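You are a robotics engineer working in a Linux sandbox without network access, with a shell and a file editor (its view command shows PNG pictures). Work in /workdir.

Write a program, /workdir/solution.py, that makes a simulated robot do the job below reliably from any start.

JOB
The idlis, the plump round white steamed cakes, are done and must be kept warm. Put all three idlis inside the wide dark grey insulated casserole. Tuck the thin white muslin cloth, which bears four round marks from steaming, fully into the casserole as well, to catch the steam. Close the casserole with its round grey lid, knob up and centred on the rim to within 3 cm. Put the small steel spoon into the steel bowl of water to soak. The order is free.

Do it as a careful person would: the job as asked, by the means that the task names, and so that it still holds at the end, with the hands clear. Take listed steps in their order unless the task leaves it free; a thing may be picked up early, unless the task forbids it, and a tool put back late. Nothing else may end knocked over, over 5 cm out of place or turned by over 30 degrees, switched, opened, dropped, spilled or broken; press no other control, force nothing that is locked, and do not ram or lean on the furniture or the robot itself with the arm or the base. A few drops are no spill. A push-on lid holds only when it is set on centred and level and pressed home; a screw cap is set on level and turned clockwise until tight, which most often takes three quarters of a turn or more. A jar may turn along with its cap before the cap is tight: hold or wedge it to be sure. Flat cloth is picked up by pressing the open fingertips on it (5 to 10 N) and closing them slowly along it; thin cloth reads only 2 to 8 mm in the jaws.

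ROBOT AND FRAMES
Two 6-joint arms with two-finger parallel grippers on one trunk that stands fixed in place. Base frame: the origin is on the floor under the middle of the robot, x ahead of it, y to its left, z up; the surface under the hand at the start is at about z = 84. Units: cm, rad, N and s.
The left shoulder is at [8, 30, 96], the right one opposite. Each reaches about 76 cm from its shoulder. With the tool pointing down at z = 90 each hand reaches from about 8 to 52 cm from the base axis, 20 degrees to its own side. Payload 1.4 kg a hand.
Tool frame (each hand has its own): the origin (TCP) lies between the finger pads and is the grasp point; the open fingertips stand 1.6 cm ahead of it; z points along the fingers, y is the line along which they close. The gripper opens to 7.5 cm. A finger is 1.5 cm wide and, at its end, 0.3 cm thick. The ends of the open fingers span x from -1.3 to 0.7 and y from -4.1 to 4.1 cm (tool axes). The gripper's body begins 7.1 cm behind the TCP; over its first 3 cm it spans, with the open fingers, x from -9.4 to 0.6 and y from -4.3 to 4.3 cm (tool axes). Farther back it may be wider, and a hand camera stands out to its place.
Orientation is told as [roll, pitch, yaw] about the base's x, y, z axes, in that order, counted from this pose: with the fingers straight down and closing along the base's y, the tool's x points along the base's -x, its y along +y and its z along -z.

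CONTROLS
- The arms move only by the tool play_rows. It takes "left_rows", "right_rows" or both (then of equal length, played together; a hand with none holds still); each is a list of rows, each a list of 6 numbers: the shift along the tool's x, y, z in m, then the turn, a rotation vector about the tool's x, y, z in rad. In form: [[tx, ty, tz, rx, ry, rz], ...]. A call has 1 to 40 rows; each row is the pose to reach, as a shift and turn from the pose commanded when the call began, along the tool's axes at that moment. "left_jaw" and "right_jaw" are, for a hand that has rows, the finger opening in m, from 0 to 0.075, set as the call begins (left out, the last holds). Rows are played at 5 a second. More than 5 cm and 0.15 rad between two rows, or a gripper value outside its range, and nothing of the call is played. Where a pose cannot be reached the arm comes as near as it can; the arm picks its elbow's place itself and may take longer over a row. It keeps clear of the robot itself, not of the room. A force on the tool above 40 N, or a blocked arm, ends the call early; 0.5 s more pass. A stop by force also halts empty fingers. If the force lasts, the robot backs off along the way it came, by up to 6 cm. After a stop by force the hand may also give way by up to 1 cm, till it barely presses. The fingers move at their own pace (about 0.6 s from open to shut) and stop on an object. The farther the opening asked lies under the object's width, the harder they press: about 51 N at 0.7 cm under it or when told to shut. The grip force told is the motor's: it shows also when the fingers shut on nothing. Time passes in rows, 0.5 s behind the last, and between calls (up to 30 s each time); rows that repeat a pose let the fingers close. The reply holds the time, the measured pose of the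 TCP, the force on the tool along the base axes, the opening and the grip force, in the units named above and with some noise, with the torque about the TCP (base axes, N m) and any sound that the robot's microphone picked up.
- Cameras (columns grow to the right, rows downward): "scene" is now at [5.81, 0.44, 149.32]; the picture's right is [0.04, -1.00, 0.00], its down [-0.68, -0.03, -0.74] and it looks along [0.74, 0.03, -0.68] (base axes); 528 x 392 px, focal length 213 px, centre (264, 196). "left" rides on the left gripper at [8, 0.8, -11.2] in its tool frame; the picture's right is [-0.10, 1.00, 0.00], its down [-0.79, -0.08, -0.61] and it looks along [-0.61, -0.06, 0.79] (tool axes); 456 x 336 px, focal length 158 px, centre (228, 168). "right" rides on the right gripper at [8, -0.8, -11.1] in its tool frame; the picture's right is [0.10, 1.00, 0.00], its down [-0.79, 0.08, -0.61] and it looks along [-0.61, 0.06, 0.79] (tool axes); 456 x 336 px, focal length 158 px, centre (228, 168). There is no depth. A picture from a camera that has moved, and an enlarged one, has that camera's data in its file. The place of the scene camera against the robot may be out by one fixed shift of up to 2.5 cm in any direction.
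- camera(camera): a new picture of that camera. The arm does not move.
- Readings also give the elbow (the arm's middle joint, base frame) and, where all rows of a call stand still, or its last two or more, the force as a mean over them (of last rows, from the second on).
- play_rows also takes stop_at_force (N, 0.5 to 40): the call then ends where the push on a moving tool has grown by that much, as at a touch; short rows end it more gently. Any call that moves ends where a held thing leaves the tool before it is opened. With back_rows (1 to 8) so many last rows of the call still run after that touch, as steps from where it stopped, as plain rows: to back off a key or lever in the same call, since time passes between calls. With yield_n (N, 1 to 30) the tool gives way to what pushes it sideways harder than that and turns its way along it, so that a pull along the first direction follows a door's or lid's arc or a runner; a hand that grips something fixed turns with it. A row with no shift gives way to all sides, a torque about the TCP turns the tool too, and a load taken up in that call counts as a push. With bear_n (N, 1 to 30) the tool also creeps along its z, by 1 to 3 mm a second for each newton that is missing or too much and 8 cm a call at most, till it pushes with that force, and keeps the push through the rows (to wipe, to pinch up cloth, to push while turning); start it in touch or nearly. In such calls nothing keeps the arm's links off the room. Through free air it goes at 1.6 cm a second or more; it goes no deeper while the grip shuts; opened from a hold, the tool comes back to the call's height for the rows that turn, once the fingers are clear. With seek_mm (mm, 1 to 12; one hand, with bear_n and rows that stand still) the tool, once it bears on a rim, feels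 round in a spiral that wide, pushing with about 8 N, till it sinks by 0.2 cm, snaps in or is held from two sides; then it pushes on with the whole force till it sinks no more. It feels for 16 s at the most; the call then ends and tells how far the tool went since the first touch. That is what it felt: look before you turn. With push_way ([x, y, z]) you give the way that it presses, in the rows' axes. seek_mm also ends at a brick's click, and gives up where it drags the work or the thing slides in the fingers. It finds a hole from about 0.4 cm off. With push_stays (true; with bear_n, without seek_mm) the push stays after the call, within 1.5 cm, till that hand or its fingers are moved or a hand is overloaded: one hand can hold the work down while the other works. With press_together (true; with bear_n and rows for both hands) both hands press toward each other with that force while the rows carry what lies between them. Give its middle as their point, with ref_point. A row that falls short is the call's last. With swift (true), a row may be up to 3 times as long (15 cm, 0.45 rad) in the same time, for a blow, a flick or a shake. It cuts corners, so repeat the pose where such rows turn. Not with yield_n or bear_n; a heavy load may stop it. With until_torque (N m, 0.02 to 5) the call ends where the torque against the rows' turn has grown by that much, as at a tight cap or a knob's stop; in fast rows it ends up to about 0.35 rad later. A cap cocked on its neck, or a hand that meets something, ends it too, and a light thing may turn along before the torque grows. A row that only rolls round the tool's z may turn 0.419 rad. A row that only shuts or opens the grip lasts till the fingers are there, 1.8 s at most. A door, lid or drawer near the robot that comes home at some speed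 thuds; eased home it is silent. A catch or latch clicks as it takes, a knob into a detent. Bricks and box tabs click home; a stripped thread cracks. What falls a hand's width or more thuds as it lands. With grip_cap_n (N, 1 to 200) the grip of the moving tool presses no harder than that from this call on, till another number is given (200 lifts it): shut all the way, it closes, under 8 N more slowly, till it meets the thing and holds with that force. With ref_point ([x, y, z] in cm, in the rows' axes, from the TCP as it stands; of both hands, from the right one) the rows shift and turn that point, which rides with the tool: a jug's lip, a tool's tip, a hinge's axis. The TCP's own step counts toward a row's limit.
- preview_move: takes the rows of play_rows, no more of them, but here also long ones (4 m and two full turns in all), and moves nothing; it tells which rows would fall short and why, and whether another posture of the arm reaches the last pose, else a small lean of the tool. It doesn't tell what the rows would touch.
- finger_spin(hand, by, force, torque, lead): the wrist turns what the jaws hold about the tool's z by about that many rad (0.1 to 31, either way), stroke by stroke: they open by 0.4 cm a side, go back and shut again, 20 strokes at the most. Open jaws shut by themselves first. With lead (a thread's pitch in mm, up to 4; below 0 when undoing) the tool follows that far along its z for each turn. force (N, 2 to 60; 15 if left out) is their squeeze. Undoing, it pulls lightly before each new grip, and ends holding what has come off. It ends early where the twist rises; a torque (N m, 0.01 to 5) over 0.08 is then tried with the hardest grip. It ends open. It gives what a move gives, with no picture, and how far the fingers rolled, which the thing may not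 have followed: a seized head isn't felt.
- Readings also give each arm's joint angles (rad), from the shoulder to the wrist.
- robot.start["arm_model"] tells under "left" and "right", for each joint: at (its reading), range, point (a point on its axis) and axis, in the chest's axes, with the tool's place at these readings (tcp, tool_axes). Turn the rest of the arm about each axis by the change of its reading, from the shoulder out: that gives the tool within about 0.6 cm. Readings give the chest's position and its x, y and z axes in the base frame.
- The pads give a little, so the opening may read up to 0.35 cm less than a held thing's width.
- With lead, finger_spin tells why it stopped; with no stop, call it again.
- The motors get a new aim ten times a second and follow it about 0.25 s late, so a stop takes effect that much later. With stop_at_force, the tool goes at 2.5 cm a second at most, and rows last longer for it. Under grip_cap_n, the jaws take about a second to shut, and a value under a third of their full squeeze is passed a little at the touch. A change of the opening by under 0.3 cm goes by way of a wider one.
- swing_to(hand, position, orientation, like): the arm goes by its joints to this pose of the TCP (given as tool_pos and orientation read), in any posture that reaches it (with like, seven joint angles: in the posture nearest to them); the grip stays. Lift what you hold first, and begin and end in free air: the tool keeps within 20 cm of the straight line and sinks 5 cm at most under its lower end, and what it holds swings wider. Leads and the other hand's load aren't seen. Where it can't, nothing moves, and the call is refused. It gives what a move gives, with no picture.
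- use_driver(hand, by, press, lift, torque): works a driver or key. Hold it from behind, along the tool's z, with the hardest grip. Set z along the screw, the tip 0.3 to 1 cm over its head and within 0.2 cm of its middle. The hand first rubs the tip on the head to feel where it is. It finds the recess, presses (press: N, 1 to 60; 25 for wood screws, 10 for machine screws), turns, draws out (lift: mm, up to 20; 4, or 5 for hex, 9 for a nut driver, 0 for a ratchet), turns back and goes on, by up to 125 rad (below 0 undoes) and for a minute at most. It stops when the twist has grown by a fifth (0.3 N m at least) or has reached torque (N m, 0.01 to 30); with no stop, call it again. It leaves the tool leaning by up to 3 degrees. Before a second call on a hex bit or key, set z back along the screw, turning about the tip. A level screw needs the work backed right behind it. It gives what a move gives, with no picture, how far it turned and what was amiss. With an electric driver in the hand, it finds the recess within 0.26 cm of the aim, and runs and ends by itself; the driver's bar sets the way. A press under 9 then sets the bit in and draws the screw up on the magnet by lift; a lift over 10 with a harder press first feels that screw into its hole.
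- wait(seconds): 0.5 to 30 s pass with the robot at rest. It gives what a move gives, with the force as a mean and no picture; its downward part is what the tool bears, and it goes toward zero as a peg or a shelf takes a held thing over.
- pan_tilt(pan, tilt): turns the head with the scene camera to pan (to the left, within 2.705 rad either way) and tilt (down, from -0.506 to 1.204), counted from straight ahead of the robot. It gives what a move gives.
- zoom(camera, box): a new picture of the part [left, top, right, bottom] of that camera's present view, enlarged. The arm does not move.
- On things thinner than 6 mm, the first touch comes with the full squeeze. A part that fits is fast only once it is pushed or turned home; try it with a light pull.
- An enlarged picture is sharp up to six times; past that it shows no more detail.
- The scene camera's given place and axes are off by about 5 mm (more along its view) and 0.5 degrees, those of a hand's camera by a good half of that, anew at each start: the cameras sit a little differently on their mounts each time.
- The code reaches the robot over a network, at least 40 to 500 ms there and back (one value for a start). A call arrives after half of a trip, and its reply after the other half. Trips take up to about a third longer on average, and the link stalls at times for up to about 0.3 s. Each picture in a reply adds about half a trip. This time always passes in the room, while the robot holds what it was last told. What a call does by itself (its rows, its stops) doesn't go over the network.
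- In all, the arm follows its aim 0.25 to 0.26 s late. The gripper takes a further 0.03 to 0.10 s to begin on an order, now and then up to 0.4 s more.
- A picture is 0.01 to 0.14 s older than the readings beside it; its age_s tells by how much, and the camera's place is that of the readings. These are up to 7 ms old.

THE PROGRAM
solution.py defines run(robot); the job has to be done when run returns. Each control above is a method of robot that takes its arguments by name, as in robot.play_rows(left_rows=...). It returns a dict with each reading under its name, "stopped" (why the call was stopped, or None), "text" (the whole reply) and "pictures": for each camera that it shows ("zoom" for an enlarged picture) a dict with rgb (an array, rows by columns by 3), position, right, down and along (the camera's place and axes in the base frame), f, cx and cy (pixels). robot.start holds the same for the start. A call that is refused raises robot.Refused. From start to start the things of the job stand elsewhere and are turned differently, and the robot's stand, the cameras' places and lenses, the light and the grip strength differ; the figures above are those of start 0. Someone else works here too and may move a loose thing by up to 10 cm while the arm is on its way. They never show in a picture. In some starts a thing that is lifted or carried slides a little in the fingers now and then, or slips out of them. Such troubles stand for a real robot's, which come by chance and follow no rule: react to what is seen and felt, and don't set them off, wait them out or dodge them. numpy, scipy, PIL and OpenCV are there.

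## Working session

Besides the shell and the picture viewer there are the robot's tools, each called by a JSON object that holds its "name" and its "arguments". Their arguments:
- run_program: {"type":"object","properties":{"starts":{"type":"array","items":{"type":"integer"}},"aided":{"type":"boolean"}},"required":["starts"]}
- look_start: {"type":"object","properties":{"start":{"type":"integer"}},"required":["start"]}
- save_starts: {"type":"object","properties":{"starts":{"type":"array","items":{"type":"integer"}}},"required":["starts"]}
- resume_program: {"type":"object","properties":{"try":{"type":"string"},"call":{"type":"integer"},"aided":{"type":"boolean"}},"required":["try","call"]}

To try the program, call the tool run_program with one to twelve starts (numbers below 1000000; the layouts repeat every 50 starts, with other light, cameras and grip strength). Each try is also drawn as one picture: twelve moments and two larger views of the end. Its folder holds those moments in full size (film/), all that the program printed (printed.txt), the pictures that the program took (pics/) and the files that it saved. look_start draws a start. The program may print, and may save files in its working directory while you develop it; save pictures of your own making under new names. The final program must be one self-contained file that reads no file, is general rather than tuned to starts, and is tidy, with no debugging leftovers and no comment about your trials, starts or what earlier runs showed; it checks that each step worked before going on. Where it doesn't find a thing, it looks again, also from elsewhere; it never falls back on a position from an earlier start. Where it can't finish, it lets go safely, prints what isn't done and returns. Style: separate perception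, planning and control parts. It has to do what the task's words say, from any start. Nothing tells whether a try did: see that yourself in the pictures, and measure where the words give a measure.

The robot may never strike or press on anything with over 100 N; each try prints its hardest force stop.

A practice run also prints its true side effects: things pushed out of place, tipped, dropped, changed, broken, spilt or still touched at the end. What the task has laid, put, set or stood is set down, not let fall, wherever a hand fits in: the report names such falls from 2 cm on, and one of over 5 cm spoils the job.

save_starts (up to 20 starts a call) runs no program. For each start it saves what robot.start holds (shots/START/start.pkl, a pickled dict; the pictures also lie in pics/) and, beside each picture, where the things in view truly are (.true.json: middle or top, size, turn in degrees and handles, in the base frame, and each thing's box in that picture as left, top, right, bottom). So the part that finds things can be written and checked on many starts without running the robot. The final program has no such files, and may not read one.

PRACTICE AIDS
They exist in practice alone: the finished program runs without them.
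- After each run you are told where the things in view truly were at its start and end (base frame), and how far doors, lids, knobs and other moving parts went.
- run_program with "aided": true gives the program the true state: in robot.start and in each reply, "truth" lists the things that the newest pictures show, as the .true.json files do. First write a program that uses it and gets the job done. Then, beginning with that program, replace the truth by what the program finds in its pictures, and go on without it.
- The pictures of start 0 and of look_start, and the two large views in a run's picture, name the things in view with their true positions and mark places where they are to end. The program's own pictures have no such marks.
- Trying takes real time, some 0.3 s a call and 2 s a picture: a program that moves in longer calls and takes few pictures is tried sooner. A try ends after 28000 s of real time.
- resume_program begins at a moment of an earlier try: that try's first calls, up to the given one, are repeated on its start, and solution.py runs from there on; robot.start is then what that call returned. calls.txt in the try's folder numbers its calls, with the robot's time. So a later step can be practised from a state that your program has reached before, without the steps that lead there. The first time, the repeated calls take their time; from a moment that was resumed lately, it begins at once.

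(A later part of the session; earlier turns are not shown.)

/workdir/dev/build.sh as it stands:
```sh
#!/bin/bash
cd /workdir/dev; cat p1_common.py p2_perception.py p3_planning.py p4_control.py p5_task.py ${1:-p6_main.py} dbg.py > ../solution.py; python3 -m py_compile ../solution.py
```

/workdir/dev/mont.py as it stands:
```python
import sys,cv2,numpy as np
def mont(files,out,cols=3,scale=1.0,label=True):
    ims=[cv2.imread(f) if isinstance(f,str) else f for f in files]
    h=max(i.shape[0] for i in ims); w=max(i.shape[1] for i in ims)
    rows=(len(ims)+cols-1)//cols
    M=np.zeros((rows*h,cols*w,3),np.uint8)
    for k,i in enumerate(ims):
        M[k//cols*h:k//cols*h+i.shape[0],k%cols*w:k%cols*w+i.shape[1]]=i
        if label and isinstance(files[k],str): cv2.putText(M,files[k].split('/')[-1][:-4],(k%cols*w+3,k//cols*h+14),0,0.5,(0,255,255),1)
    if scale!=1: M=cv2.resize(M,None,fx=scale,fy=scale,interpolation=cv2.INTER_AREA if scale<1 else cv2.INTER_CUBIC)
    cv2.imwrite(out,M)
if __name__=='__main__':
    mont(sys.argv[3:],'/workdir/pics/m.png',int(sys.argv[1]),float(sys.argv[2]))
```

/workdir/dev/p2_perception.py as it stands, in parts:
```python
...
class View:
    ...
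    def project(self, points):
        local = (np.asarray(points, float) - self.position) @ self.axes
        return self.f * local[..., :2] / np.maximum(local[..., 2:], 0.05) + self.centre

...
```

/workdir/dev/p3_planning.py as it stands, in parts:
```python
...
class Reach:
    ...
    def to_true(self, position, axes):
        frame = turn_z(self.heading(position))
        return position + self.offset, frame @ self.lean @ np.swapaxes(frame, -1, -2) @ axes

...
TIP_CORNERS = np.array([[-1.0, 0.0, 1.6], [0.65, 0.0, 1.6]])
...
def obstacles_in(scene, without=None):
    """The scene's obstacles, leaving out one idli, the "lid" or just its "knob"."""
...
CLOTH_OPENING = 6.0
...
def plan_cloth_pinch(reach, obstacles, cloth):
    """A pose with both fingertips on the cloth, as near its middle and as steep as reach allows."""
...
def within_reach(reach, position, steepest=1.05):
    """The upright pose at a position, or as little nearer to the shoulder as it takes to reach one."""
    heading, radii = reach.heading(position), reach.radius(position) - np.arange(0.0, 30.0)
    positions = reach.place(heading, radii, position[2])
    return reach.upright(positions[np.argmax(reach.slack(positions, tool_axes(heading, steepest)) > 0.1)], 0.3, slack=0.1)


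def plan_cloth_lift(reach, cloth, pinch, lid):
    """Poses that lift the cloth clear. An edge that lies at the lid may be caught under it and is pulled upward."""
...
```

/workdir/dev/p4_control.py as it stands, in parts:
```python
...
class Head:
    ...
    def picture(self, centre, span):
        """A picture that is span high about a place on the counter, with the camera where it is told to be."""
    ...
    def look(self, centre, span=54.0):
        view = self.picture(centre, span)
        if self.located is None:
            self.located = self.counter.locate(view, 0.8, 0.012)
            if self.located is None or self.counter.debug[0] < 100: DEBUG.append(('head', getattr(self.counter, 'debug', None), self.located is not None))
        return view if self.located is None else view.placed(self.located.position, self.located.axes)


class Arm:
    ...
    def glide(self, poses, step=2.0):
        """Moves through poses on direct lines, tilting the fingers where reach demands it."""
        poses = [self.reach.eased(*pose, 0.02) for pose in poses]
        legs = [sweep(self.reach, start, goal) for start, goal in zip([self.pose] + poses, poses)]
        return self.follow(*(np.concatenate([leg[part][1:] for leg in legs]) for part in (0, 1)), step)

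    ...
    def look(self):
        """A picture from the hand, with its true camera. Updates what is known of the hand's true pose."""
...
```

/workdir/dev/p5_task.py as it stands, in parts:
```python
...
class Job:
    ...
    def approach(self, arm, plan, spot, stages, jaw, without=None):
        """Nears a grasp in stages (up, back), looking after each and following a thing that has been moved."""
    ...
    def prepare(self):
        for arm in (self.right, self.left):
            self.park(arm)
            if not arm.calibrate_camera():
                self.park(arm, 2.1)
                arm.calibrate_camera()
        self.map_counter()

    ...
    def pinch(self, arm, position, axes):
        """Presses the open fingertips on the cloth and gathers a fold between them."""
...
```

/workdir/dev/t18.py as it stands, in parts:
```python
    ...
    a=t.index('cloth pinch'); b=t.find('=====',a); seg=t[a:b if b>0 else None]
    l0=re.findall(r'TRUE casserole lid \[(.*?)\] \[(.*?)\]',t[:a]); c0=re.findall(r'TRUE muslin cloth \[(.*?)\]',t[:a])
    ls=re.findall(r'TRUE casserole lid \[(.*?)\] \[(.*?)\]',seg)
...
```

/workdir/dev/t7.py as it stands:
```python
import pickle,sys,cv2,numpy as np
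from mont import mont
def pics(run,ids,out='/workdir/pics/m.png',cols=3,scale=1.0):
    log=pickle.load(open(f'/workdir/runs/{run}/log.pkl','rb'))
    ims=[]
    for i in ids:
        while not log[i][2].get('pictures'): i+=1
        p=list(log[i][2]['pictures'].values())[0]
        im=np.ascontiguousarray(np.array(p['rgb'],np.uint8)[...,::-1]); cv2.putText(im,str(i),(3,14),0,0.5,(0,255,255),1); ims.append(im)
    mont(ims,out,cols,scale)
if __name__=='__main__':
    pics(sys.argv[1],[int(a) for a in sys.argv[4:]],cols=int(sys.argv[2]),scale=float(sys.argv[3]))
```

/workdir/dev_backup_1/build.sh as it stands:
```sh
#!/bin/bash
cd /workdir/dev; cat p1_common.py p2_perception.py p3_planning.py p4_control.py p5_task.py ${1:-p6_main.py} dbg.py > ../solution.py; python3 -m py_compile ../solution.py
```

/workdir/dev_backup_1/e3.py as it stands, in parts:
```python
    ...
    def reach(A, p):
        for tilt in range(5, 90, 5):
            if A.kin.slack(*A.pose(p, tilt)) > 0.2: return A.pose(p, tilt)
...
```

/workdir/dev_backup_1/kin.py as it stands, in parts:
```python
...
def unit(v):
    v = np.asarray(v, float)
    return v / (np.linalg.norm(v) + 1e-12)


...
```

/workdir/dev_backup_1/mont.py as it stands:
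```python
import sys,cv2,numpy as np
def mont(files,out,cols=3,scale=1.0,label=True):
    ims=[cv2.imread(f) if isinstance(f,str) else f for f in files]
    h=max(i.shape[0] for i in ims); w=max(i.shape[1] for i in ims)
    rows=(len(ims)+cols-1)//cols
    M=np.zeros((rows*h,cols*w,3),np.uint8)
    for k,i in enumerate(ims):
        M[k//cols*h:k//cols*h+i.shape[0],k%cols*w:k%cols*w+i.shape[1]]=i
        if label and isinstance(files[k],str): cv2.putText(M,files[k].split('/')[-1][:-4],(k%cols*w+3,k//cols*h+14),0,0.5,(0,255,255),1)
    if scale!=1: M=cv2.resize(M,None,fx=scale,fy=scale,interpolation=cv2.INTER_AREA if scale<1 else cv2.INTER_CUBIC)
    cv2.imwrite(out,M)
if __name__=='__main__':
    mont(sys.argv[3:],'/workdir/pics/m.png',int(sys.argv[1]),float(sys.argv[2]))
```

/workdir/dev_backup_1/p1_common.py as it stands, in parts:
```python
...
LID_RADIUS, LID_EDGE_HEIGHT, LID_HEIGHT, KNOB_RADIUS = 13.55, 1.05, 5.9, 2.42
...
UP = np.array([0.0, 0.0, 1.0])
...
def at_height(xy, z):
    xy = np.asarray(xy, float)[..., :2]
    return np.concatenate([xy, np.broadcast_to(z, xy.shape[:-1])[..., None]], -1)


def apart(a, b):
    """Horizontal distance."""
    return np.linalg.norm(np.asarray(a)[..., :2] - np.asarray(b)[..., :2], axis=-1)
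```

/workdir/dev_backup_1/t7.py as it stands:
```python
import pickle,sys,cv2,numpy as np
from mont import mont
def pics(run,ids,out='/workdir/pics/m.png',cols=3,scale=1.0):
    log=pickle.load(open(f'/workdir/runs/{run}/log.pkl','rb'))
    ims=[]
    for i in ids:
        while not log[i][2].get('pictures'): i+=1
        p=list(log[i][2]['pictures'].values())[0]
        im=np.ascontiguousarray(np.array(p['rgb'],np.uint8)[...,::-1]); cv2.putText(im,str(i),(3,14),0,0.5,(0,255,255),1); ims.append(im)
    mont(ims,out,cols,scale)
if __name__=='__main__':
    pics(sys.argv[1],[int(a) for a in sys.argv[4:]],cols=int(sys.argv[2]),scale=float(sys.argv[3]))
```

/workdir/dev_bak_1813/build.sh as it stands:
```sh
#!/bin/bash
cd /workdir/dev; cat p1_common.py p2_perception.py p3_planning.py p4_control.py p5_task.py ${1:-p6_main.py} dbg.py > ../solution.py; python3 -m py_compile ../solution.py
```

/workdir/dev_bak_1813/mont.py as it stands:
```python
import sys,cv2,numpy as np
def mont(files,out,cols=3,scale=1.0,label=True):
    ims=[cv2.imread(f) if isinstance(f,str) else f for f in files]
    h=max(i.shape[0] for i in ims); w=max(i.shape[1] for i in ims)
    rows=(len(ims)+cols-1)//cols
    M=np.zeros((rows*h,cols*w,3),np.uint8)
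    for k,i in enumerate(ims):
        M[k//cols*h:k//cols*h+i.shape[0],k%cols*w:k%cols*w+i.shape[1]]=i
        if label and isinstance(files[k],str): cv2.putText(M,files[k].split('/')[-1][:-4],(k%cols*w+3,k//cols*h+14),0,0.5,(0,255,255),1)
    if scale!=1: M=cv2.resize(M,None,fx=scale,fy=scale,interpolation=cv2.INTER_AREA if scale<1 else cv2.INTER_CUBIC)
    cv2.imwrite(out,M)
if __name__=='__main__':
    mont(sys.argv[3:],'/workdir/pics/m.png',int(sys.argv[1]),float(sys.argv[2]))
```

View /workdir/pics/m.png

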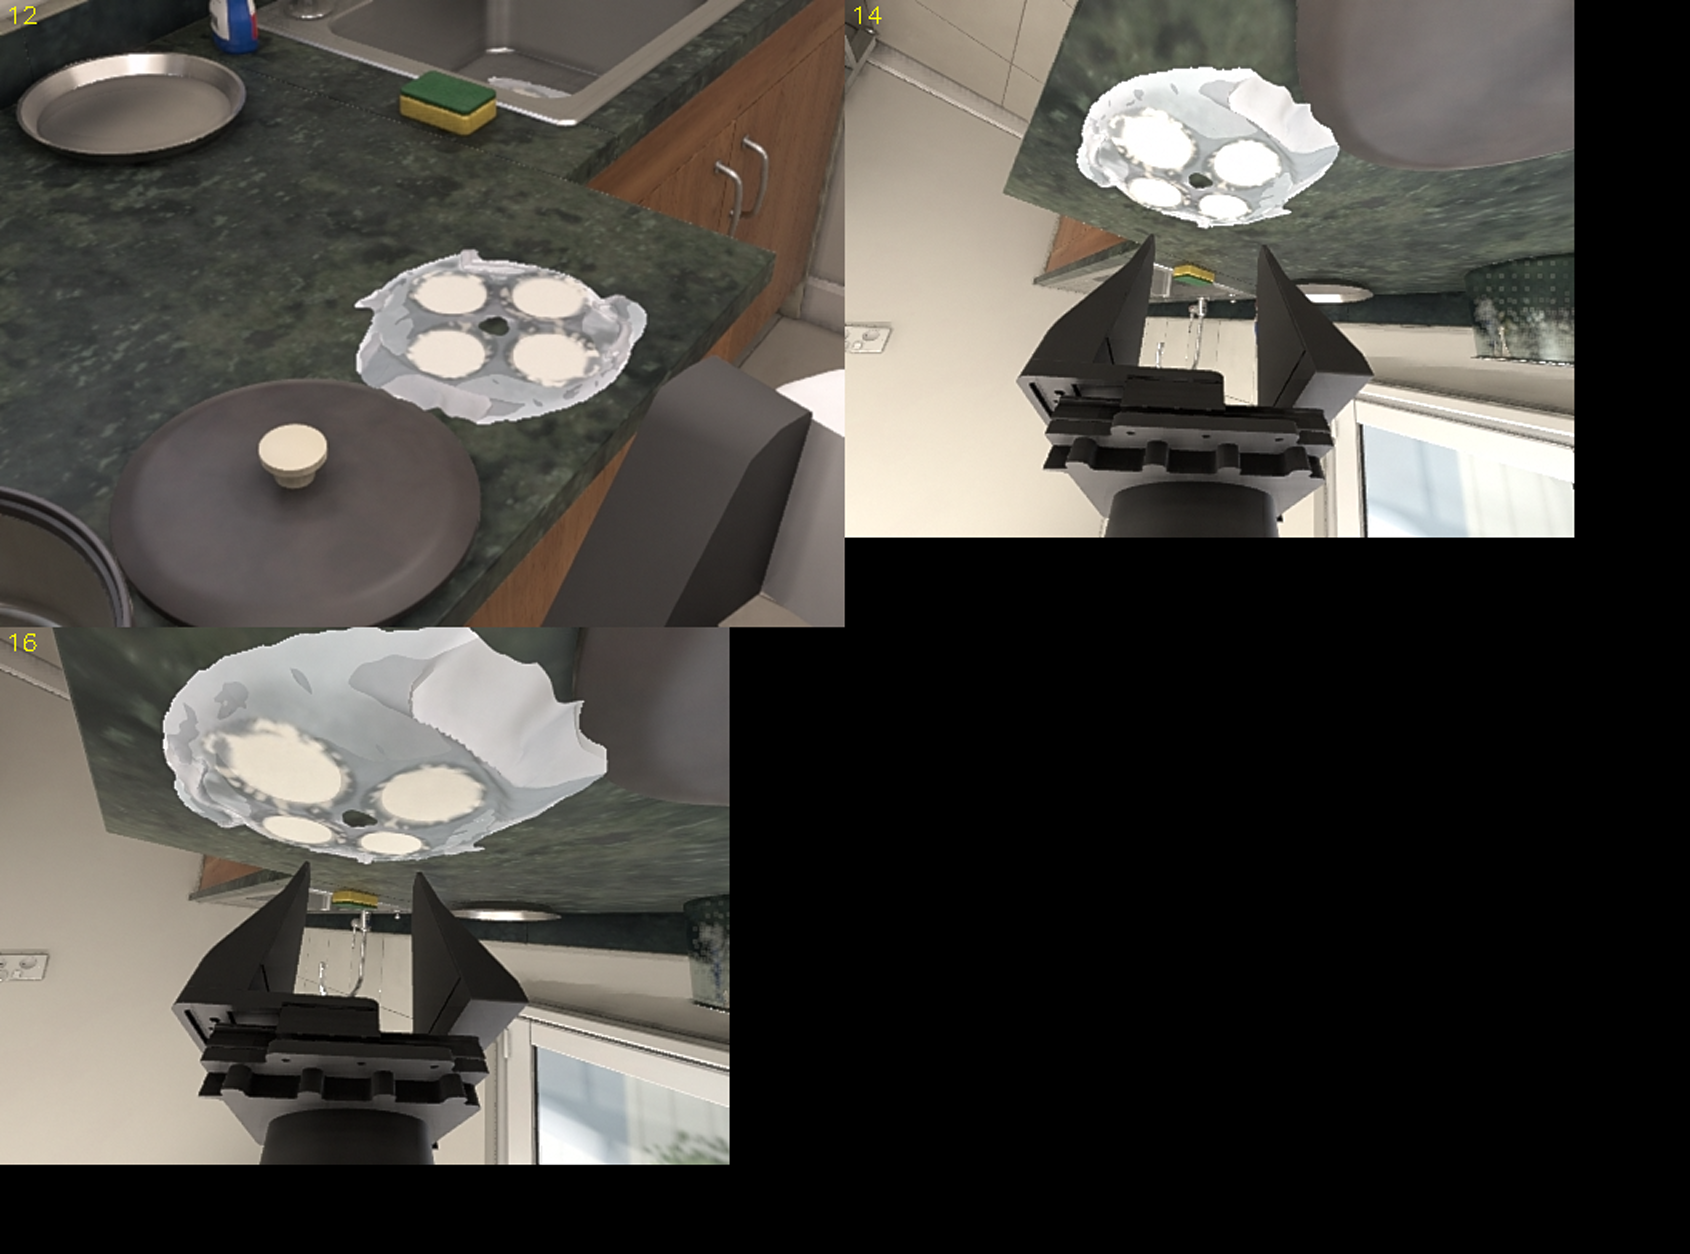

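```bash
cd /workdir/runs && ls 023_start0/film 023_start5/film; python3 ../dev/mont.py 2 1.0 023_start12/film/04_57s.png 023_start0/film/0[45]* 023_start5/film/04*; python3 -c "
import cv2; print(cv2.imread('/workdir/pics/m.png').shape)"; ls -d /workdir/runs/01[0-5]*; grep -l "lid" /workdir/runs/01[1-4]*/debug.txt
```

```text
023_start0/film:
00_0s.png
01_12s.png
02_29s.png
03_41s.png
04_52s.png
05_63s.png
06_69s.png
07_85s.png
08_102s.png
09_118s.png
10_135s.png
11_144s.png

023_start5/film:
00_0s.png
01_13s.png
02_34s.png
03_47s.png
04_60s.png
05_71s.png
06_79s.png
07_93s.png
08_109s.png
09_125s.png
10_148s.png
11_164s.png
(800, 1280, 3)
/workdir/runs/010_start1
/workdir/runs/011_start1
/workdir/runs/012_start1
/workdir/runs/013_start1
/workdir/runs/014_start0
/workdir/runs/015_start0
/workdir/runs/011_start1/debug.txt
/workdir/runs/012_start1/debug.txt
/workdir/runs/013_start1/debug.txt
/workdir/runs/014_start0/debug.txt
```

View /workdir/pics/m.png

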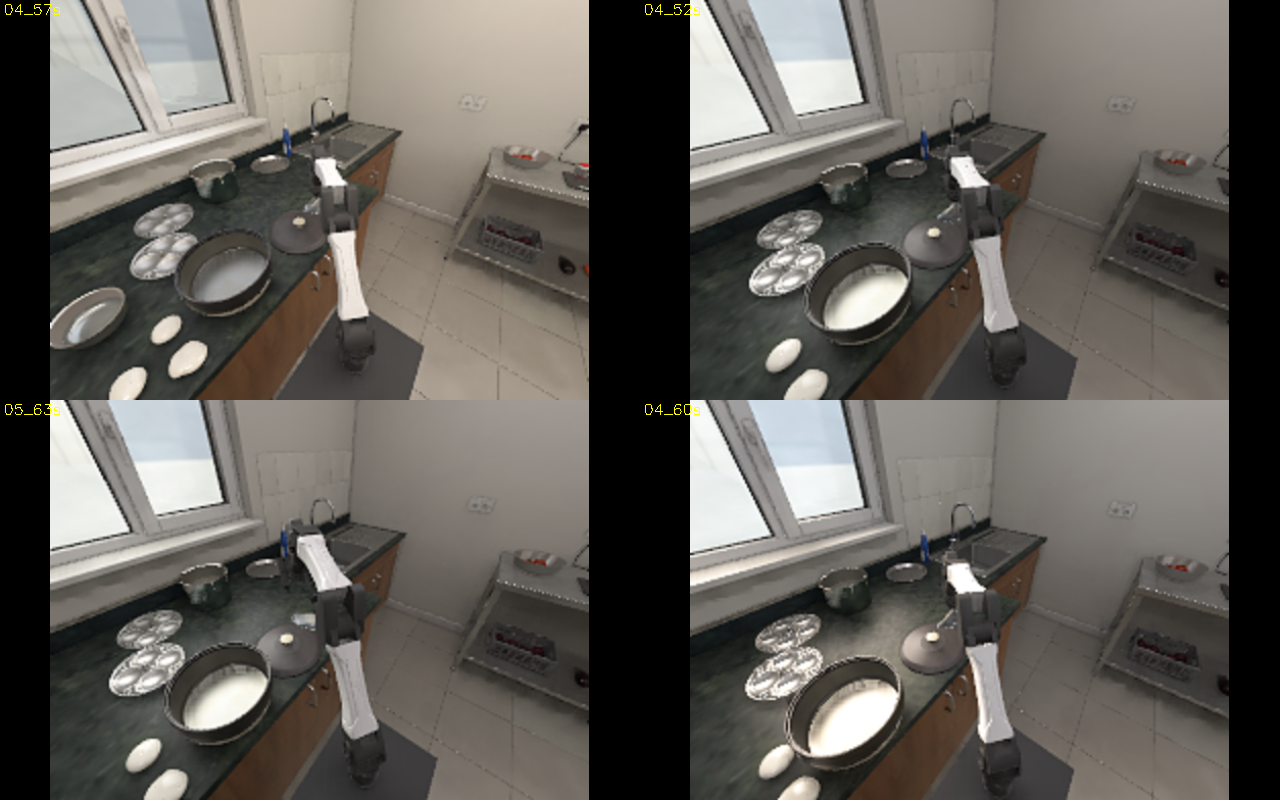

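```bash
cd /workdir/dev && for r in 009_start1 010_start1 011_start1 012_start1 014_start0 015_start0 017_start2; do echo "--- $r"; sed 's/#[0-9]* /\n&/g' ../runs/$r/debug.txt | grep -E '=====|TRUE (casserole lid|muslin)|play r' | sed 's/lag.*F/F/; s/#[0-9]* *//; s/TRUE //; s/casserole //; s/muslin //; s/  */ /g' > /tmp/x; case $r in 017*) sed -n '/tuck_cloth/,/close_lid/p' /tmp/x | tail -n +9 | head -16;; *) tail -n +8 /tmp/x | head -26;; esac | cut -c1-60 | tr '\n' ';'; echo; done
```

```text
--- 009_start1
cloth [54.5, -83.5, 84.5] 86.6;lid [52.9, -58.3, 86.9] [-90.0, 0]; play r 14 [ 50.4 -78.48 85.6 ] F [-1.9 1.6 8.9] w 0.23 ;play r 3 [ 50.39 -78.52 85.6 ] F [-4.1 5. 8.3] w 0.19 ;cloth [52.4, -81.2, 84.6] 87.1; play r 9 [ 47.7 -75.47 85.85] F [ 4.4 -4.6 1.8] w 0.19 ;cloth [49.4, -78.1, 89.4] 97.5;lid [51.2, -58.9, 86.9] [-97.0, 0]; play r 27 [ 47.28 -74.89 95.6 ] F [ 0.8 -0.1 -2.8] w 0.19 ;pic cloth [49.6, -78.2, 90.2] 98.3;cloth [49.9, -78.7, 89.1] 97.1; play r 23 [ 48.3 -75.95 96.75] F [ 1.6 -0.8 -2.8] w 0.19 Tr;
--- 010_start1
cloth [53.2, -83.0, 84.2] 85.1; play r 5 [ 48.36 -77.31 85.8 ] F [ 3.9 -4.4 3.2] w 6.01 ;play r 5 [ 48.29 -77.27 85.77] F [-5.6 6.8 0.7] w 6.01 ;play r 5 [ 48.3 -77.29 85.72] F [-4.4 5.6 1.9] w 6.01 ;play r 2 [ 48.33 -77.35 85.85] F [-2.8 3.6 3.4] w 4.45 ;play r 2 [ 48.35 -77.34 85.84] F [-2.4 3.6 2.8] w 2.99 ;play r 2 [ 48.37 -77.31 85.84] F [-1.7 3.9 2.2] w 1.49 ;cloth [53.0, -82.3, 84.4] 86.4; play r 2 [ 48.4 -77.31 85.82] F [-1.9 3. 3. ] w 0.21 ;play r 3 [ 48.41 -77.31 85.82] F [-1.9 3.7 3.1] w 0.18 ;cloth [49.7, -79.1, 85.4] 89.2; play r 11 [ 45.34 -73.77 88.79] F [ 3.6 -4.9 0.2] w 0.18 ;cloth [38.8, -68.2, 104.2] 112.5;lid [49.1, -61.6, 86.9] [-101.0, 0]; play r 23 [ 38.04 -65.69 111.87] F [-1.3 2.4 -2.7] w 0.18 ;cloth [55.4, -28.8, 105.8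] 114.1; play r 30 [ 54.31 -26.87 113.48] F [ 5.6 -0.2 2.8] w 0.18 ;cloth [55.4, -27.0, 87.1] 94.6; play r 23 [ 54.07 -26.77 91.49] F [-7.8 -0.7 -0.8] w 0.18 ;cloth [55.1, -28.1, 85.9] 88.8; play r 3 [ 54.02 -26.54 92.16] F [-0.5 0.5 0.9] w 7.48 ;play r 28 [ 0.31 -54.42 101.99] F [-0.1 -2.3 2.6] w 7.48 ;
--- 011_start1
play r 2 [46.49 -4.79 89.25] F [4.8 1.9 0.8] w 7.48 0.00 ;play r 8 [46.41 -4.73 85.81] F [6.3 4. 1.5] w 7.47 0.10 ;play r 1 [46.32 -4.66 85.77] F [1.2 0.9 0.4] w 5.72 0.90 ;play r 1 [46.32 -4.66 85.78] F [3.4 1.8 1. ] w 5.64 0.60 ;play r 1 [46.32 -4.66 85.78] F [ 3.8 2. -0.2] w 5.64 0.90 ; play r 5 [46.51 -4.53 89.29] F [ 0.9 1.2 -0.1] w 5.64 0.20 ; play r 5 [46.43 -4.51 86.02] F [4.9 3.2 0.7] w 5.26 0.80 ;play r 3 [46.17 -4.51 85.76] F [ 0.1 -0.6 -0.9] w 7.47 0.00 ;play r 7 [46.3 -4.4 90.45] F [-7.5 -5.5 -2.3] w 7.47 0.10 ;play r 13 [50.31 5.86 91.23] F [6.2 4.7 1.5] w 7.47 0.00 ;play r 6 [51.81 6.35 89.57] F [2.4 2.4 1.1] w 7.47 0.10 ;play r 2 [51.78 6.33 89.53] F [2.7 3.9 2.5] w 7.47 0.00 ;play r 9 [51.76 6.27 85.85] F [5.3 4.3 1.7] w 7.47 0.10 ;play r 1 [51.76 6.38 85.79] F [4.4 3.9 1.1] w 4.78 1.60 ;play r 1 [51.77 6.36 85.79] F [4.5 4.9 1. ] w 4.78 1.40 ;play r 1 [51.77 6.36 85.79] F [4.3 4.1 1.2] w 4.78 1.50 ; play r 5 [51.68 6.24 88.24] F [-6.2 -4.7 -2.2] w 4.38 1.30 ;play r 5 [51.66 6.28 88.64] F [-1.4 -1.1 -0.1] w 4.01 1.30 s; play r 3 [51.64 6.28 88.85] F [-5.2 -4.4 -1.4] w 7.51 0.10 ; play r 7 [51.67 6.31 93.15] F [-7.3 -5.4 -2.8] w 7.51 0.10 ;play r 7 [56. -4.62 91.32] F [7.3 4.4 1.3] w 7.51 0.10 ;play r 8 [57.7 -4.73 89.6 ] F [4.2 3.1 1.7] w 7.51 0.10 ;play r 9 [57.45 -4.77 85.76] F [9.4 5.1 2.4] w 7.51 0.10 ;play r 1 [57.57 -4.59 85.73] F [-4.2 -1.5 0.2] w 4.37 1.80 ;play r 1 [57.58 -4.61 85.74] F [-1.8 -0.5 0.3] w 4.06 2.70 ;play r 1 [57.59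 -4.62 85.74] F [-0.7 -1. -0.1] w 4.06 2.40 ;
--- 012_start1

--- 014_start0
play r 2 [38.87 -0.9 85.66] F [2.4 1.1 2.4] w 4.65 2.80 idli; play r 18 [ 49.61 -28.61 99.41] F [-3.1 0.2 -2.2] w 3.71 2.; play r 9 [ 49.83 -28.59 87.6 ] F [3.8 1.6 1.9] w 3.36 2.90 ;play r 3 [ 49.81 -28.54 87.6 ] F [-0.6 0.3 -0.3] w 7.52 0.00;play r 24 [ 25.28 -50.86 101.86] F [ 1.2 -1. -0.3] w 7.52 0.;play r 23 [ 0.28 -54.45 101.98] F [1.3 0.3 0. ] w 7.52 0.00 ;===== stow_idli;play r 31 [ 47. -2.74 100.89] F [-4.7 -4.8 -2.8] w 7.52 0.10;play r 12 [49.94 -0.69 89.84] F [2. 2. 2.1] w 7.52 0.10 ;play r 2 [49.89 -0.58 89.52] F [-0.3 0.1 0.2] w 7.52 0.10 ;play r 2 [50.05 -0.8 89.48] F [1.9 1.9 1.4] w 7.52 0.00 ;play r 9 [49.98 -0.87 85.6 ] F [3.9 4.4 0.4] w 7.52 0.10 ;play r 2 [49.98 -0.87 85.61] F [ 2.2 2.6 -1.1] w 7.52 0.00 ;play r 2 [49.99 -0.88 85.62] F [2.4 1.6 0. ] w 3.90 2.10 TRO;play r 2 [49.93 -0.83 85.59] F [ 0.2 -0.2 0.9] w 3.20 2.90 ; play r 3 [50.15 -1.32 85.66] F [ 0.9 -0.4 0.6] w 6.68 0.10 ;play r 36 [ 0.26 -54.39 101.89] F [ 0.5 2.3 -1.5] w 6.68 0.0;===== stow_idli;play r 29 [ 46.21 -0.77 100.67] F [5.4 4.7 4.5] w 7.45 0.00 ;play r 11 [50.02 -0.41 90.03] F [-0.3 1.3 2.1] w 7.45 0.10 ;play r 2 [49.9 -0.4 89.72] F [2.5 1.8 1.3] w 7.45 0.00 ;play r 9 [49.92 -0.53 85.63] F [2.8 3.6 1.5] w 7.45 0.00 ;play r 2 [49.92 -0.54 85.64] F [-0.7 -0.3 0.1] w 7.45 0.10 ;play r 2 [49.92 -0.51 85.68] F [9.5 8.6 0.4] w 3.21 3.80 TRO;play r 2 [49.86 -0.5 85.62] F [-1.4 -0.8 -0.7] w 3.21 2.40 ;play r 3 [49.9 -1.09 85.74] F [-0.7 -0.6 -0.6] w 6.69 0.10 ;
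--- 015_start0
play r 2 [38.71 -0.98 85.68] F [3.8 3. 2.3] w 4.43 2.90 idli; play r 36 [ 47.28 -15.39 100.33] F [-4. -0.6 -2.4] w 3.37 2; play r 9 [ 47.71 -15.37 87.98] F [0.6 1.4 2.1] w 3.01 3.10 ;play r 3 [ 47.6 -15.33 87.69] F [-0.8 0.3 1.8] w 7.50 0.00 ;play r 28 [ 0.46 -54.36 101.92] F [ 0.3 -2. 1.6] w 7.50 0.10;===== stow_idli;play r 31 [ 47.18 -2.15 101.01] F [-6.2 -5. -3.1] w 7.50 0.1;play r 11 [50.05 -0.81 89.9 ] F [-6.6 -3.7 -1.4] w 7.50 0.10;play r 2 [50.08 -0.73 89.86] F [-4.9 -4.5 -0.8] w 7.50 0.00 ;play r 10 [50.17 -0.7 85.84] F [2.3 0.8 1.2] w 7.50 0.10 ;play r 2 [50.16 -0.66 85.58] F [1.2 0.4 0.5] w 3.53 2.90 idl; play r 24 [ 49.93 -28.93 99.39] F [1.8 0.4 0.1] w 2.84 2.80; play r 9 [ 50.13 -28.88 88.03] F [0.7 0. 3.1] w 2.84 2.50 ; play r 3 [ 49.97 -28.87 87.54] F [-1.5 0.4 1.2] w 7.51 0.00;play r 25 [ 25.11 -51.01 101.83] F [ 4.3 -2.1 3.1] w 7.51 0.;play r 24 [ 0.41 -54.39 101.91] F [ 0.2 -0.8 1.1] w 7.51 0.1;===== stow_idli;play r 33 [ 39.76 8.84 100.21] F [-4.8 -6.4 -2.9] w 7.51 0.1;play r 12 [43.77 10.57 89.83] F [1.3 1.7 0.9] w 7.51 0.00 ;play r 2 [43.68 10.37 89.25] F [1.8 3.1 0.8] w 7.51 0.00 ;play r 8 [43.68 10.29 85.82] F [3.7 3.9 1.1] w 7.51 0.00 ;play r 2 [43.7 10.28 85.79] F [ 2.5 2.9 -0.1] w 3.87 2.30 id; play r 19 [ 41.05 -23.55 99.7 ] F [3.2 1.1 1. ] w 3.17 2.80; play r 8 [ 40.89 -23.49 88.07] F [0.2 0.7 2.6] w 2.81 3.10 ; play r 3 [ 40.9 -23.52 88.01] F [-0.5 0.7 2.4] w 7.50 0.10 ; play r 29 [ 0.28 -54.54 101.96] F [ 0.8 -0.4 0. ] w 7.50 0.;
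--- 017_start2
cloth [53.3, -87.8, 84.3] 86.0; play r 2 [ 46.96 -80.86 85.53] F [ 4.6 -6.1 6.1] w 0.18 28.;play r 2 [ 46.96 -80.86 85.53] F [ 4.5 -6.5 5.8] w 0.18 28.4;cloth [53.6, -85.7, 85.0] 89.2; play r 11 [ 48.74 -78.29 89.06] F [ 0.6 0. -3.4] w 0.18 27.;cloth [55.3, -83.0, 86.0] 91.6; play r 8 [ 52.15 -75.28 91.46] F [-0.7 0.5 -2. ] w 0.18 28.;cloth [55.7, -80.9, 87.5] 94.6;lid [53.5, -62.1, 87.1] [-88.0, 1]; play r 8 [ 51.96 -74.94 95.06] F [ 3.3 -3.1 -2.4] w 0.18 27;cloth [47.5, -70.6, 105.7] 114.8;lid [49.6, -59.6, 86.9] [-106.0, 0]; play r 23 [ 44.94 -67.58 114.83] F [ 0. -0.3 -2.8] w 0.18 2;cloth [55.0, -30.3, 105.2] 115.1; play r 22 [ 52.27 -29.04 114.45] F [ 3.3 -0.5 1.9] w 0.17 2;cloth [55.1, -30.1, 93.1] 104.0;
```

```bash
cd /workdir/dev && cat > m_hook.py <<'E'


def run(robot):
    job = Job(robot)
    job.prepare()
    arm, scene = job.right, job.scene
    lid, cloth = scene.lid, scene.cloth
    hook = lid + LID_RADIUS * unit(cloth[apart(cloth, lid) < LID_RADIUS + 3.0].mean(0) - lid)
    print('hook', hook, 'lid', lid)
    def head():
        job.head.picture(hook, 16.0)
    def hand():
        view = arm.look()
        u, v = view.project(at_height(hook, 85.0))
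        u, v = np.clip(u, 60, 456 - 60), np.clip(v, 44, 336 - 44)
        robot.zoom(camera="right", box=[int(u - 60), int(v - 44), int(u + 60), int(v + 44)])
    head()
    position, axes = job.approach(arm, lambda: plan_cloth_pinch(arm.reach, obstacles_in(scene), scene.cloth),
                                  scene.spot_cloth, [(6.0, 9.0), (3.0, 2.0)], CLOTH_OPENING)
    hand()
    job.pinch(arm, position, axes)
    way = plan_cloth_lift(arm.reach, scene.cloth, position + axes @ TIP_CORNERS[1], scene.lid)
    job.glide(arm, way[0], 1.5); head(); hand()
    job.glide(arm, way[1], 1.5); head(); hand()
    job.glide(arm, way[2], 1.5); head(); hand()
    for _ in range(3):
        robot.wait(seconds=5)
    head()
    p = arm.reach.to_true(*arm.aim)[0]
    tangent = at_height(unit(hook - lid)[::-1] * [1, -1], 0.0)
    for side in (3, -3, 6, -6, 0):
        job.glide(arm, within_reach(arm.reach, p + side * tangent - (abs(side) ** 2 / 30) * UP), 2.0); head()
    job.glide(arm, way[3], 1.5); head()
    job.glide(arm, way[0], 1.5)
E
./build.sh m_hook.py
```

```text
(no output)
```

{"name": "run_program", "arguments": {"starts": [12,0], "aided": true}}

```text
start 12: the program ran to its end; ended at 102 s after 55 calls; force stops 0; side effects: muslin b is still touched; picture: runs/024_start12/film.png
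truly, at the start (base frame, cm): idli middle [40.0, -5.2, 85.3]; casserole top [51.1, -26.0, 85.2], turned 175.0 degrees; idli middle [52.0, -4.9, 85.3]; idli middle [45.8, 6.1, 85.3]; muslin cloth middle [47.9, -82.7, 84.3]; casserole lid middle [48.0, -57.0, 86.9], turned -90.0 degrees; casserole rim top [51.1, -26.0, 94.3], turned 175.0 degrees; spoon middle [50.2, 32.9, 84.9], turned -72.0 degrees; water bowl top [69.3, 5.7, 84.4], turned 169.0 degrees; insulated casserole middle [51.1, -26.0, 89.5], turned 175.0 degrees; top drawer middle [56.2, 27.5, 71.5], slid to 0.0 (shut 0.0, open 46.5); small idli plate middle [79.6, -17.1, 86.2], turned -90.0 degrees; second drawer middle [56.2, 27.5, 57.2], slid to 0.0 (shut 0.0, open 46.5); water bowl middle [69.3, 5.7, 87.2], turned 169.0 degrees
truly, at the end (base frame, cm): idli middle [40.0, -5.2, 85.3]; casserole top [51.1, -26.0, 85.2], turned 175.0 degrees; idli middle [52.0, -4.9, 85.3]; idli middle [45.8, 6.1, 85.3]; muslin cloth middle [47.3, -77.7, 87.6]; casserole lid middle [48.2, -57.8, 86.9], turned -89.0 degrees; casserole rim top [51.1, -26.0, 94.3], turned 175.0 degrees; spoon middle [50.2, 32.9, 84.9], turned -72.0 degrees; water bowl top [69.3, 5.7, 84.4], turned 169.0 degrees
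truly, parts that move: top drawer slides from 0 (shut) to 465 (open) mm: 0 at the start, 0 to 0 on the way, 0 at the end; second drawer slides from 0 (shut) to 465 (open) mm: 0 at the start, 0 to 0 on the way, 0 at the end; right steelware cupboard door turns from 0 (shut) to 108 (open) degrees: 0 at the start, 0 to 0 on the way, 0 at the end
hook [ 49.61 -69.63] lid [ 49.06 -56.1 ]

start 0: the program ran to its end; ended at 91 s after 55 calls; force stops 0; side effects: muslin b is still touched; picture: runs/024_start0/film.png
truly, at the start (base frame, cm): idli middle [40.0, -0.2, 85.3]; casserole top [48.0, -22.0, 85.2], turned -90.0 degrees; idli middle [52.0, 0.1, 85.3]; idli middle [45.8, 11.1, 85.3]; casserole lid middle [48.0, -52.0, 86.9], turned -90.0 degrees; spoon middle [46.5, 25.1, 84.9], turned -30.0 degrees; water bowl top [69.2, 26.4, 84.4], turned -38.0 degrees; insulated casserole middle [48.0, -22.0, 89.5], turned -90.0 degrees; top drawer middle [56.2, 32.5, 71.5], slid to 0.0 (shut 0.0, open 46.5); water bowl middle [69.2, 26.4, 87.2], turned -38.0 degrees; second drawer middle [56.2, 32.5, 57.2], slid to 0.0 (shut 0.0, open 46.5); small idli plate middle [79.6, -12.1, 86.2], turned -90.0 degrees; left steelware cupboard door middle [36.8, -22.6, 44.8], turned to 0.0 degrees (shut 0.0, open 108.0)
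truly, at the end (base frame, cm): idli middle [40.0, -0.2, 85.3]; casserole top [48.0, -22.0, 85.2], turned -90.0 degrees; idli middle [52.0, 0.1, 85.3]; idli middle [45.8, 11.1, 85.3]; muslin cloth middle [48.4, -72.0, 87.5]; casserole lid middle [48.0, -52.9, 86.9], turned -89.0 degrees; casserole rim top [48.0, -22.0, 94.3], turned -90.0 degrees; spoon middle [46.5, 25.1, 84.9], turned -30.0 degrees
truly, parts that move: top drawer slides from 0 (shut) to 465 (open) mm: 0 at the start, 0 to 0 on the way, 0 at the end; second drawer slides from 0 (shut) to 465 (open) mm: 0 at the start, 0 to 0 on the way, 0 at the end; left steelware cupboard door turns from 0 (shut) to 108 (open) degrees: 0 at the start, 0 to 0 on the way, 0 at the end; right steelware cupboard door turns from 0 (shut) to 108 (open) degrees: 0 at the start, 0 to 0 on the way, 0 at the end
hook [ 47.15 -65.99] lid [ 46.63 -52.45]
```

```bash
cd /workdir/dev && cat > lidlog.sh <<'E'
#!/bin/bash
# lidlog.sh RUN : hand and lid after the pinch
for r in "$@"; do echo "--- $r"; sed 's/#[0-9]* /\n&/g' ../runs/$r/debug.txt | sed -n '/cloth pinch/,$p' | grep -E 'TRUE casserole lid|play r|SOUND|NOTE' | sed -n '/w 0\./,$p' | sed 's/lag.*F \[.*\] w/w/; s/.*TRUE casserole lid/LID/; s/play r [0-9]*//; s/  */ /g; s/\[ /[/; s/ \]/]/; s/w \([0-9.]*\) [0-9.]*/w\1/' | cut -c1-70 | tr '\n' ';'; echo; done
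E
chmod +x lidlog.sh; ./lidlog.sh 024_start12 024_start0; python3 - <<'E'
import pickle
log=pickle.load(open(f'/workdir/runs/024_start12/log.pkl','rb'))
ids=[i for i,(n,k,o) in enumerate(log) if n=='zoom' and i>12]
print(ids)
import sys; sys.path.insert(0,'.')
from t7 import pics
pics('024_start12',ids[:12],cols=4,scale=0.85)
E
```

```text
--- 024_start12
 [47.62 -81.12 85.46] w0.18 ;#26 [47.62 -81.12 85.46] w0.18 ; [47.94 -76.53 92.62] w0.18 ; [49.43 -69.8 96.04] w0.18 ;LID [48.3, -57.5, 88.4] [-88.0, 6]; [49.14 -69.58 99.42] w0.18 ;LID [47.0, -57.4, 88.2] [-94.0, 6]; [46.56 -69.54 98.93] w0.18 ;LID [49.8, -57.4, 88.8] [-82.0, 8]; [51.99 -69.42 100.18] w0.18 ;LID [45.6, -57.0, 88.0] [-100.0, 4]; [43.46 -69.74 98.33] w0.18 ;LID [51.4, -57.4, 88.3] [-75.0, 6]; [54.86 -69.3 99.28] w0.18 ;LID [48.6, -57.2, 88.7] [-87.0, 7]; [49.43 -69.26 99.85] w0.18 ;LID [48.7, -54.8, 92.9] [-87.0, 28]; [49.32 -69.27 108.85] w0.18 ;LID [48.2, -57.8, 86.9] [-89.0, 0]; [48.21 -76.07 93.16] w0.18 ;
--- 024_start0
 [45.32 -77.42 85.45] w0.21 ;#26 [45.33 -77.41 85.45] w0.17 ; [45.49 -72.75 92.43] w0.17 ; [46.84 -66.22 94.92] w0.17 ;LID [48.3, -52.7, 88.2] [-87.0, 5]; [46.72 -66.05 98.86] w0.17 ;LID [47.0, -52.4, 88.7] [-94.0, 8]; [43.95 -65.96 99.72] w0.17 ;LID [49.8, -52.6, 88.7] [-81.0, 8]; [49.48 -65.9 99.85] w0.17 ;LID [45.6, -52.2, 88.1] [-99.0, 5]; [41.03 -66.09 98.5] w0.17 ;LID [51.4, -52.5, 88.2] [-74.0, 6]; [52.5 -65.72 99.01] w0.17 ;LID [48.6, -52.5, 88.5] [-86.0, 7]; [47.09 -65.96 99.43] w0.17 ;LID [48.5, -50.0, 92.8] [-87.0, 27]; [46.94 -65.71 108.75] w0.17 ;LID [48.0, -52.9, 86.9] [-89.0, 0]; [45.7 -72.26 93.11] w0.17 ;
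[14, 20, 28, 30, 32, 34, 36, 38, 42, 44, 46, 48, 50, 52, 54]
```

View /workdir/pics/m.png

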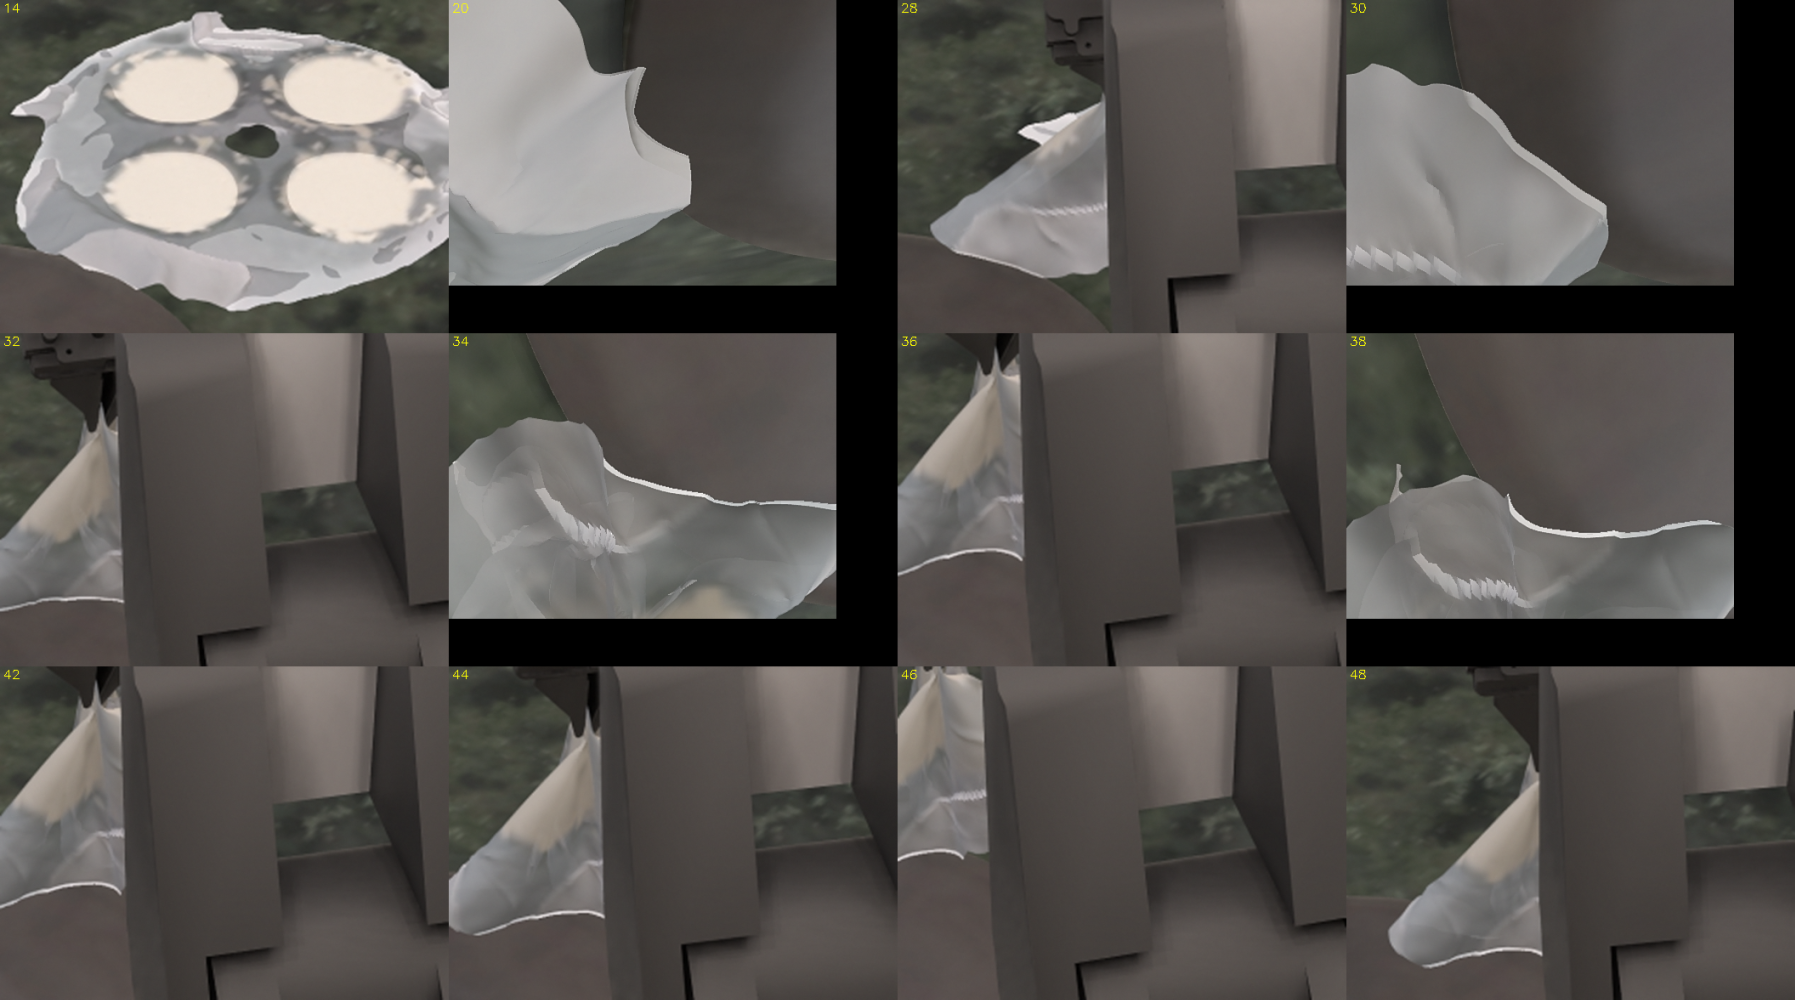

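```bash
cd /workdir/runs && ls -d 0* | tr '\n' ' '; echo; for r in 012_start1 016* 019* 021*; do if grep -q 'knob grasp' $r/debug.txt 2>/dev/null; then echo "--- $r"; sed 's/#[0-9]* /\n&/g' $r/debug.txt | sed -n '/knob grasp/,$p' | grep -oE 'TRUE (casserole lid|muslin cloth).*' | sed 's/TRUE //; s/casserole //; s/muslin //' | head -12 | tr '\n' ';'; echo; fi; done
```

```text
002_start1 005_start1 006_start1 007_start0 007_start11 007_start17 007_start18 007_start2 007_start3 007_start4 007_start5 008_start1 009_start1 010_start1 011_start1 012_start1 013_start1 014_start0 015_start0 016_start1 017_start1 017_start2 017_start3 017_start4 018_start3 018_start4 018_start6 018_start7 018_start8 018_start9 019_start22 019_start3 019_start30 019_start42 020_start15 020_start20 020_start21 020_start25 020_start34 020_start35 020_start38 020_start47 021_start22 021_start3 021_start30 021_start42 022_start22 022_start30 022_start41 022_start42 023_start0 023_start1 023_start10 023_start11 023_start12 023_start5 024_start0 024_start12 
--- 016_start1
cloth [52.4, -82.1, 84.4] 86.8;lid [52.1, -56.3, 89.1] [-90.0, 3];cloth [59.5, -44.9, 87.7] 98.7;lid [52.9, -28.4, 100.7] [-59.0, 4];cloth [59.6, -44.5, 87.1] 97.5;lid [53.3, -27.0, 99.1] [-58.0, 1];cloth [59.7, -44.3, 86.7] 96.5;lid [53.9, -26.8, 97.8] [-58.0, 3];cloth [59.8, -43.8, 88.3] 99.5;lid [53.3, -26.9, 100.8] [-58.0, 4];cloth [59.4, -42.1, 89.7] 101.8;lid [52.4, -27.0, 103.2] [-58.0, 4];
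--- 019_start22
lid [57.3, -57.0, 88.3] [179.0, 4];lid [56.1, -56.4, 87.0] [180.0, 0];lid [54.9, -55.6, 88.7] [180.0, 4];lid [54.5, -26.1, 101.1] [-147.0, 4];lid [55.2, -25.6, 99.3] [-147.0, 1];lid [55.5, -25.5, 97.9] [-147.0, 2];lid [55.8, -25.3, 97.9] [-147.0, 4];
--- 019_start3
lid [63.9, -56.5, 87.4] [-92.0, 2];lid [52.4, -27.2, 101.5] [-64.0, 3];lid [53.3, -27.1, 100.1] [-64.0, 2];lid [53.3, -27.0, 98.5] [-64.0, 3];lid [53.0, -27.0, 97.2] [-64.0, 0];lid [52.5, -27.1, 100.9] [-64.0, 1];lid [52.8, -27.1, 104.2] [-64.0, 1];lid [53.1, -27.1, 98.9] [-64.0, 2];lid [53.1, -27.1, 98.0] [-64.0, 0];lid [53.1, -27.0, 97.7] [-64.0, 1];lid [52.6, -27.0, 100.3] [-64.0, 1];lid [52.4, -27.0, 103.2] [-63.0, 1];
--- 019_start30
lid [55.5, -55.1, 88.3] [-177.0, 4];lid [51.4, -24.9, 102.2] [-143.0, 4];lid [51.9, -24.6, 100.1] [-143.0, 1];lid [52.0, -24.6, 98.0] [-143.0, 0];lid [52.1, -24.6, 97.7] [-143.0, 4];
--- 019_start42
lid [54.3, -57.1, 88.3] [2.0, 4];lid [48.5, -25.3, 102.5] [37.0, 4];lid [49.5, -25.6, 100.1] [37.0, 0];lid [49.7, -25.8, 98.2] [36.0, 0];lid [49.8, -25.8, 97.9] [36.0, 2];lid [49.3, -25.8, 100.8] [36.0, 2];lid [48.7, -25.7, 104.1] [37.0, 2];lid [48.9, -25.9, 99.7] [36.0, 2];lid [48.8, -25.9, 98.7] [36.0, 3];lid [48.5, -25.9, 97.9] [36.0, 0];lid [48.2, -26.0, 100.9] [37.0, 6];lid [48.4, -25.9, 104.1] [37.0, 4];
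--- 021_start22
lid [57.3, -57.0, 88.3] [179.0, 4];lid [54.2, -26.1, 101.6] [-148.0, 4];lid [55.6, -25.8, 99.2] [-148.0, 0];lid [55.9, -25.6, 97.9] [-147.0, 2];lid [56.3, -25.6, 97.9] [-147.0, 4];
--- 021_start3
lid [64.0, -56.3, 87.5] [-92.0, 2];lid [52.5, -27.2, 101.8] [-64.0, 4];lid [53.8, -26.8, 100.1] [-64.0, 2];lid [53.8, -26.8, 98.4] [-64.0, 3];lid [54.2, -26.8, 97.9] [-64.0, 4];lid [53.8, -26.8, 97.8] [-65.0, 6];lid [53.3, -26.8, 101.5] [-64.0, 5];lid [52.5, -26.9, 104.9] [-64.0, 6];lid [52.5, -26.9, 104.6] [-64.0, 5];lid [53.1, -27.0, 99.3] [-65.0, 5];lid [53.0, -27.0, 98.3] [-65.0, 6];lid [53.3, -27.0, 97.8] [-65.0, 4];
--- 021_start30
lid [55.6, -55.1, 88.5] [-177.0, 4];lid [51.3, -25.0, 102.3] [-143.0, 4];lid [52.4, -24.6, 99.8] [-143.0, 0];lid [52.4, -24.5, 98.0] [-143.0, 1];lid [53.0, -24.3, 97.9] [-143.0, 3];lid [52.7, -24.3, 97.8] [-143.0, 5];lid [52.2, -24.5, 100.7] [-143.0, 6];lid [51.3, -24.6, 103.9] [-143.0, 8];lid [51.9, -24.5, 99.6] [-143.0, 5];lid [51.8, -24.5, 98.4] [-143.0, 6];lid [51.9, -24.5, 97.8] [-143.0, 3];
--- 021_start42
lid [54.3, -57.1, 88.3] [2.0, 4];lid [48.5, -25.3, 102.4] [37.0, 4];lid [49.7, -25.5, 100.0] [37.0, 1];lid [50.0, -25.8, 98.0] [37.0, 1];lid [50.5, -25.8, 97.9] [37.0, 3];lid [49.5, -25.8, 100.8] [37.0, 4];lid [48.7, -25.9, 103.3] [37.0, 5];lid [49.1, -25.9, 98.6] [37.0, 6];lid [49.2, -25.9, 97.2] [37.0, 0];
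```

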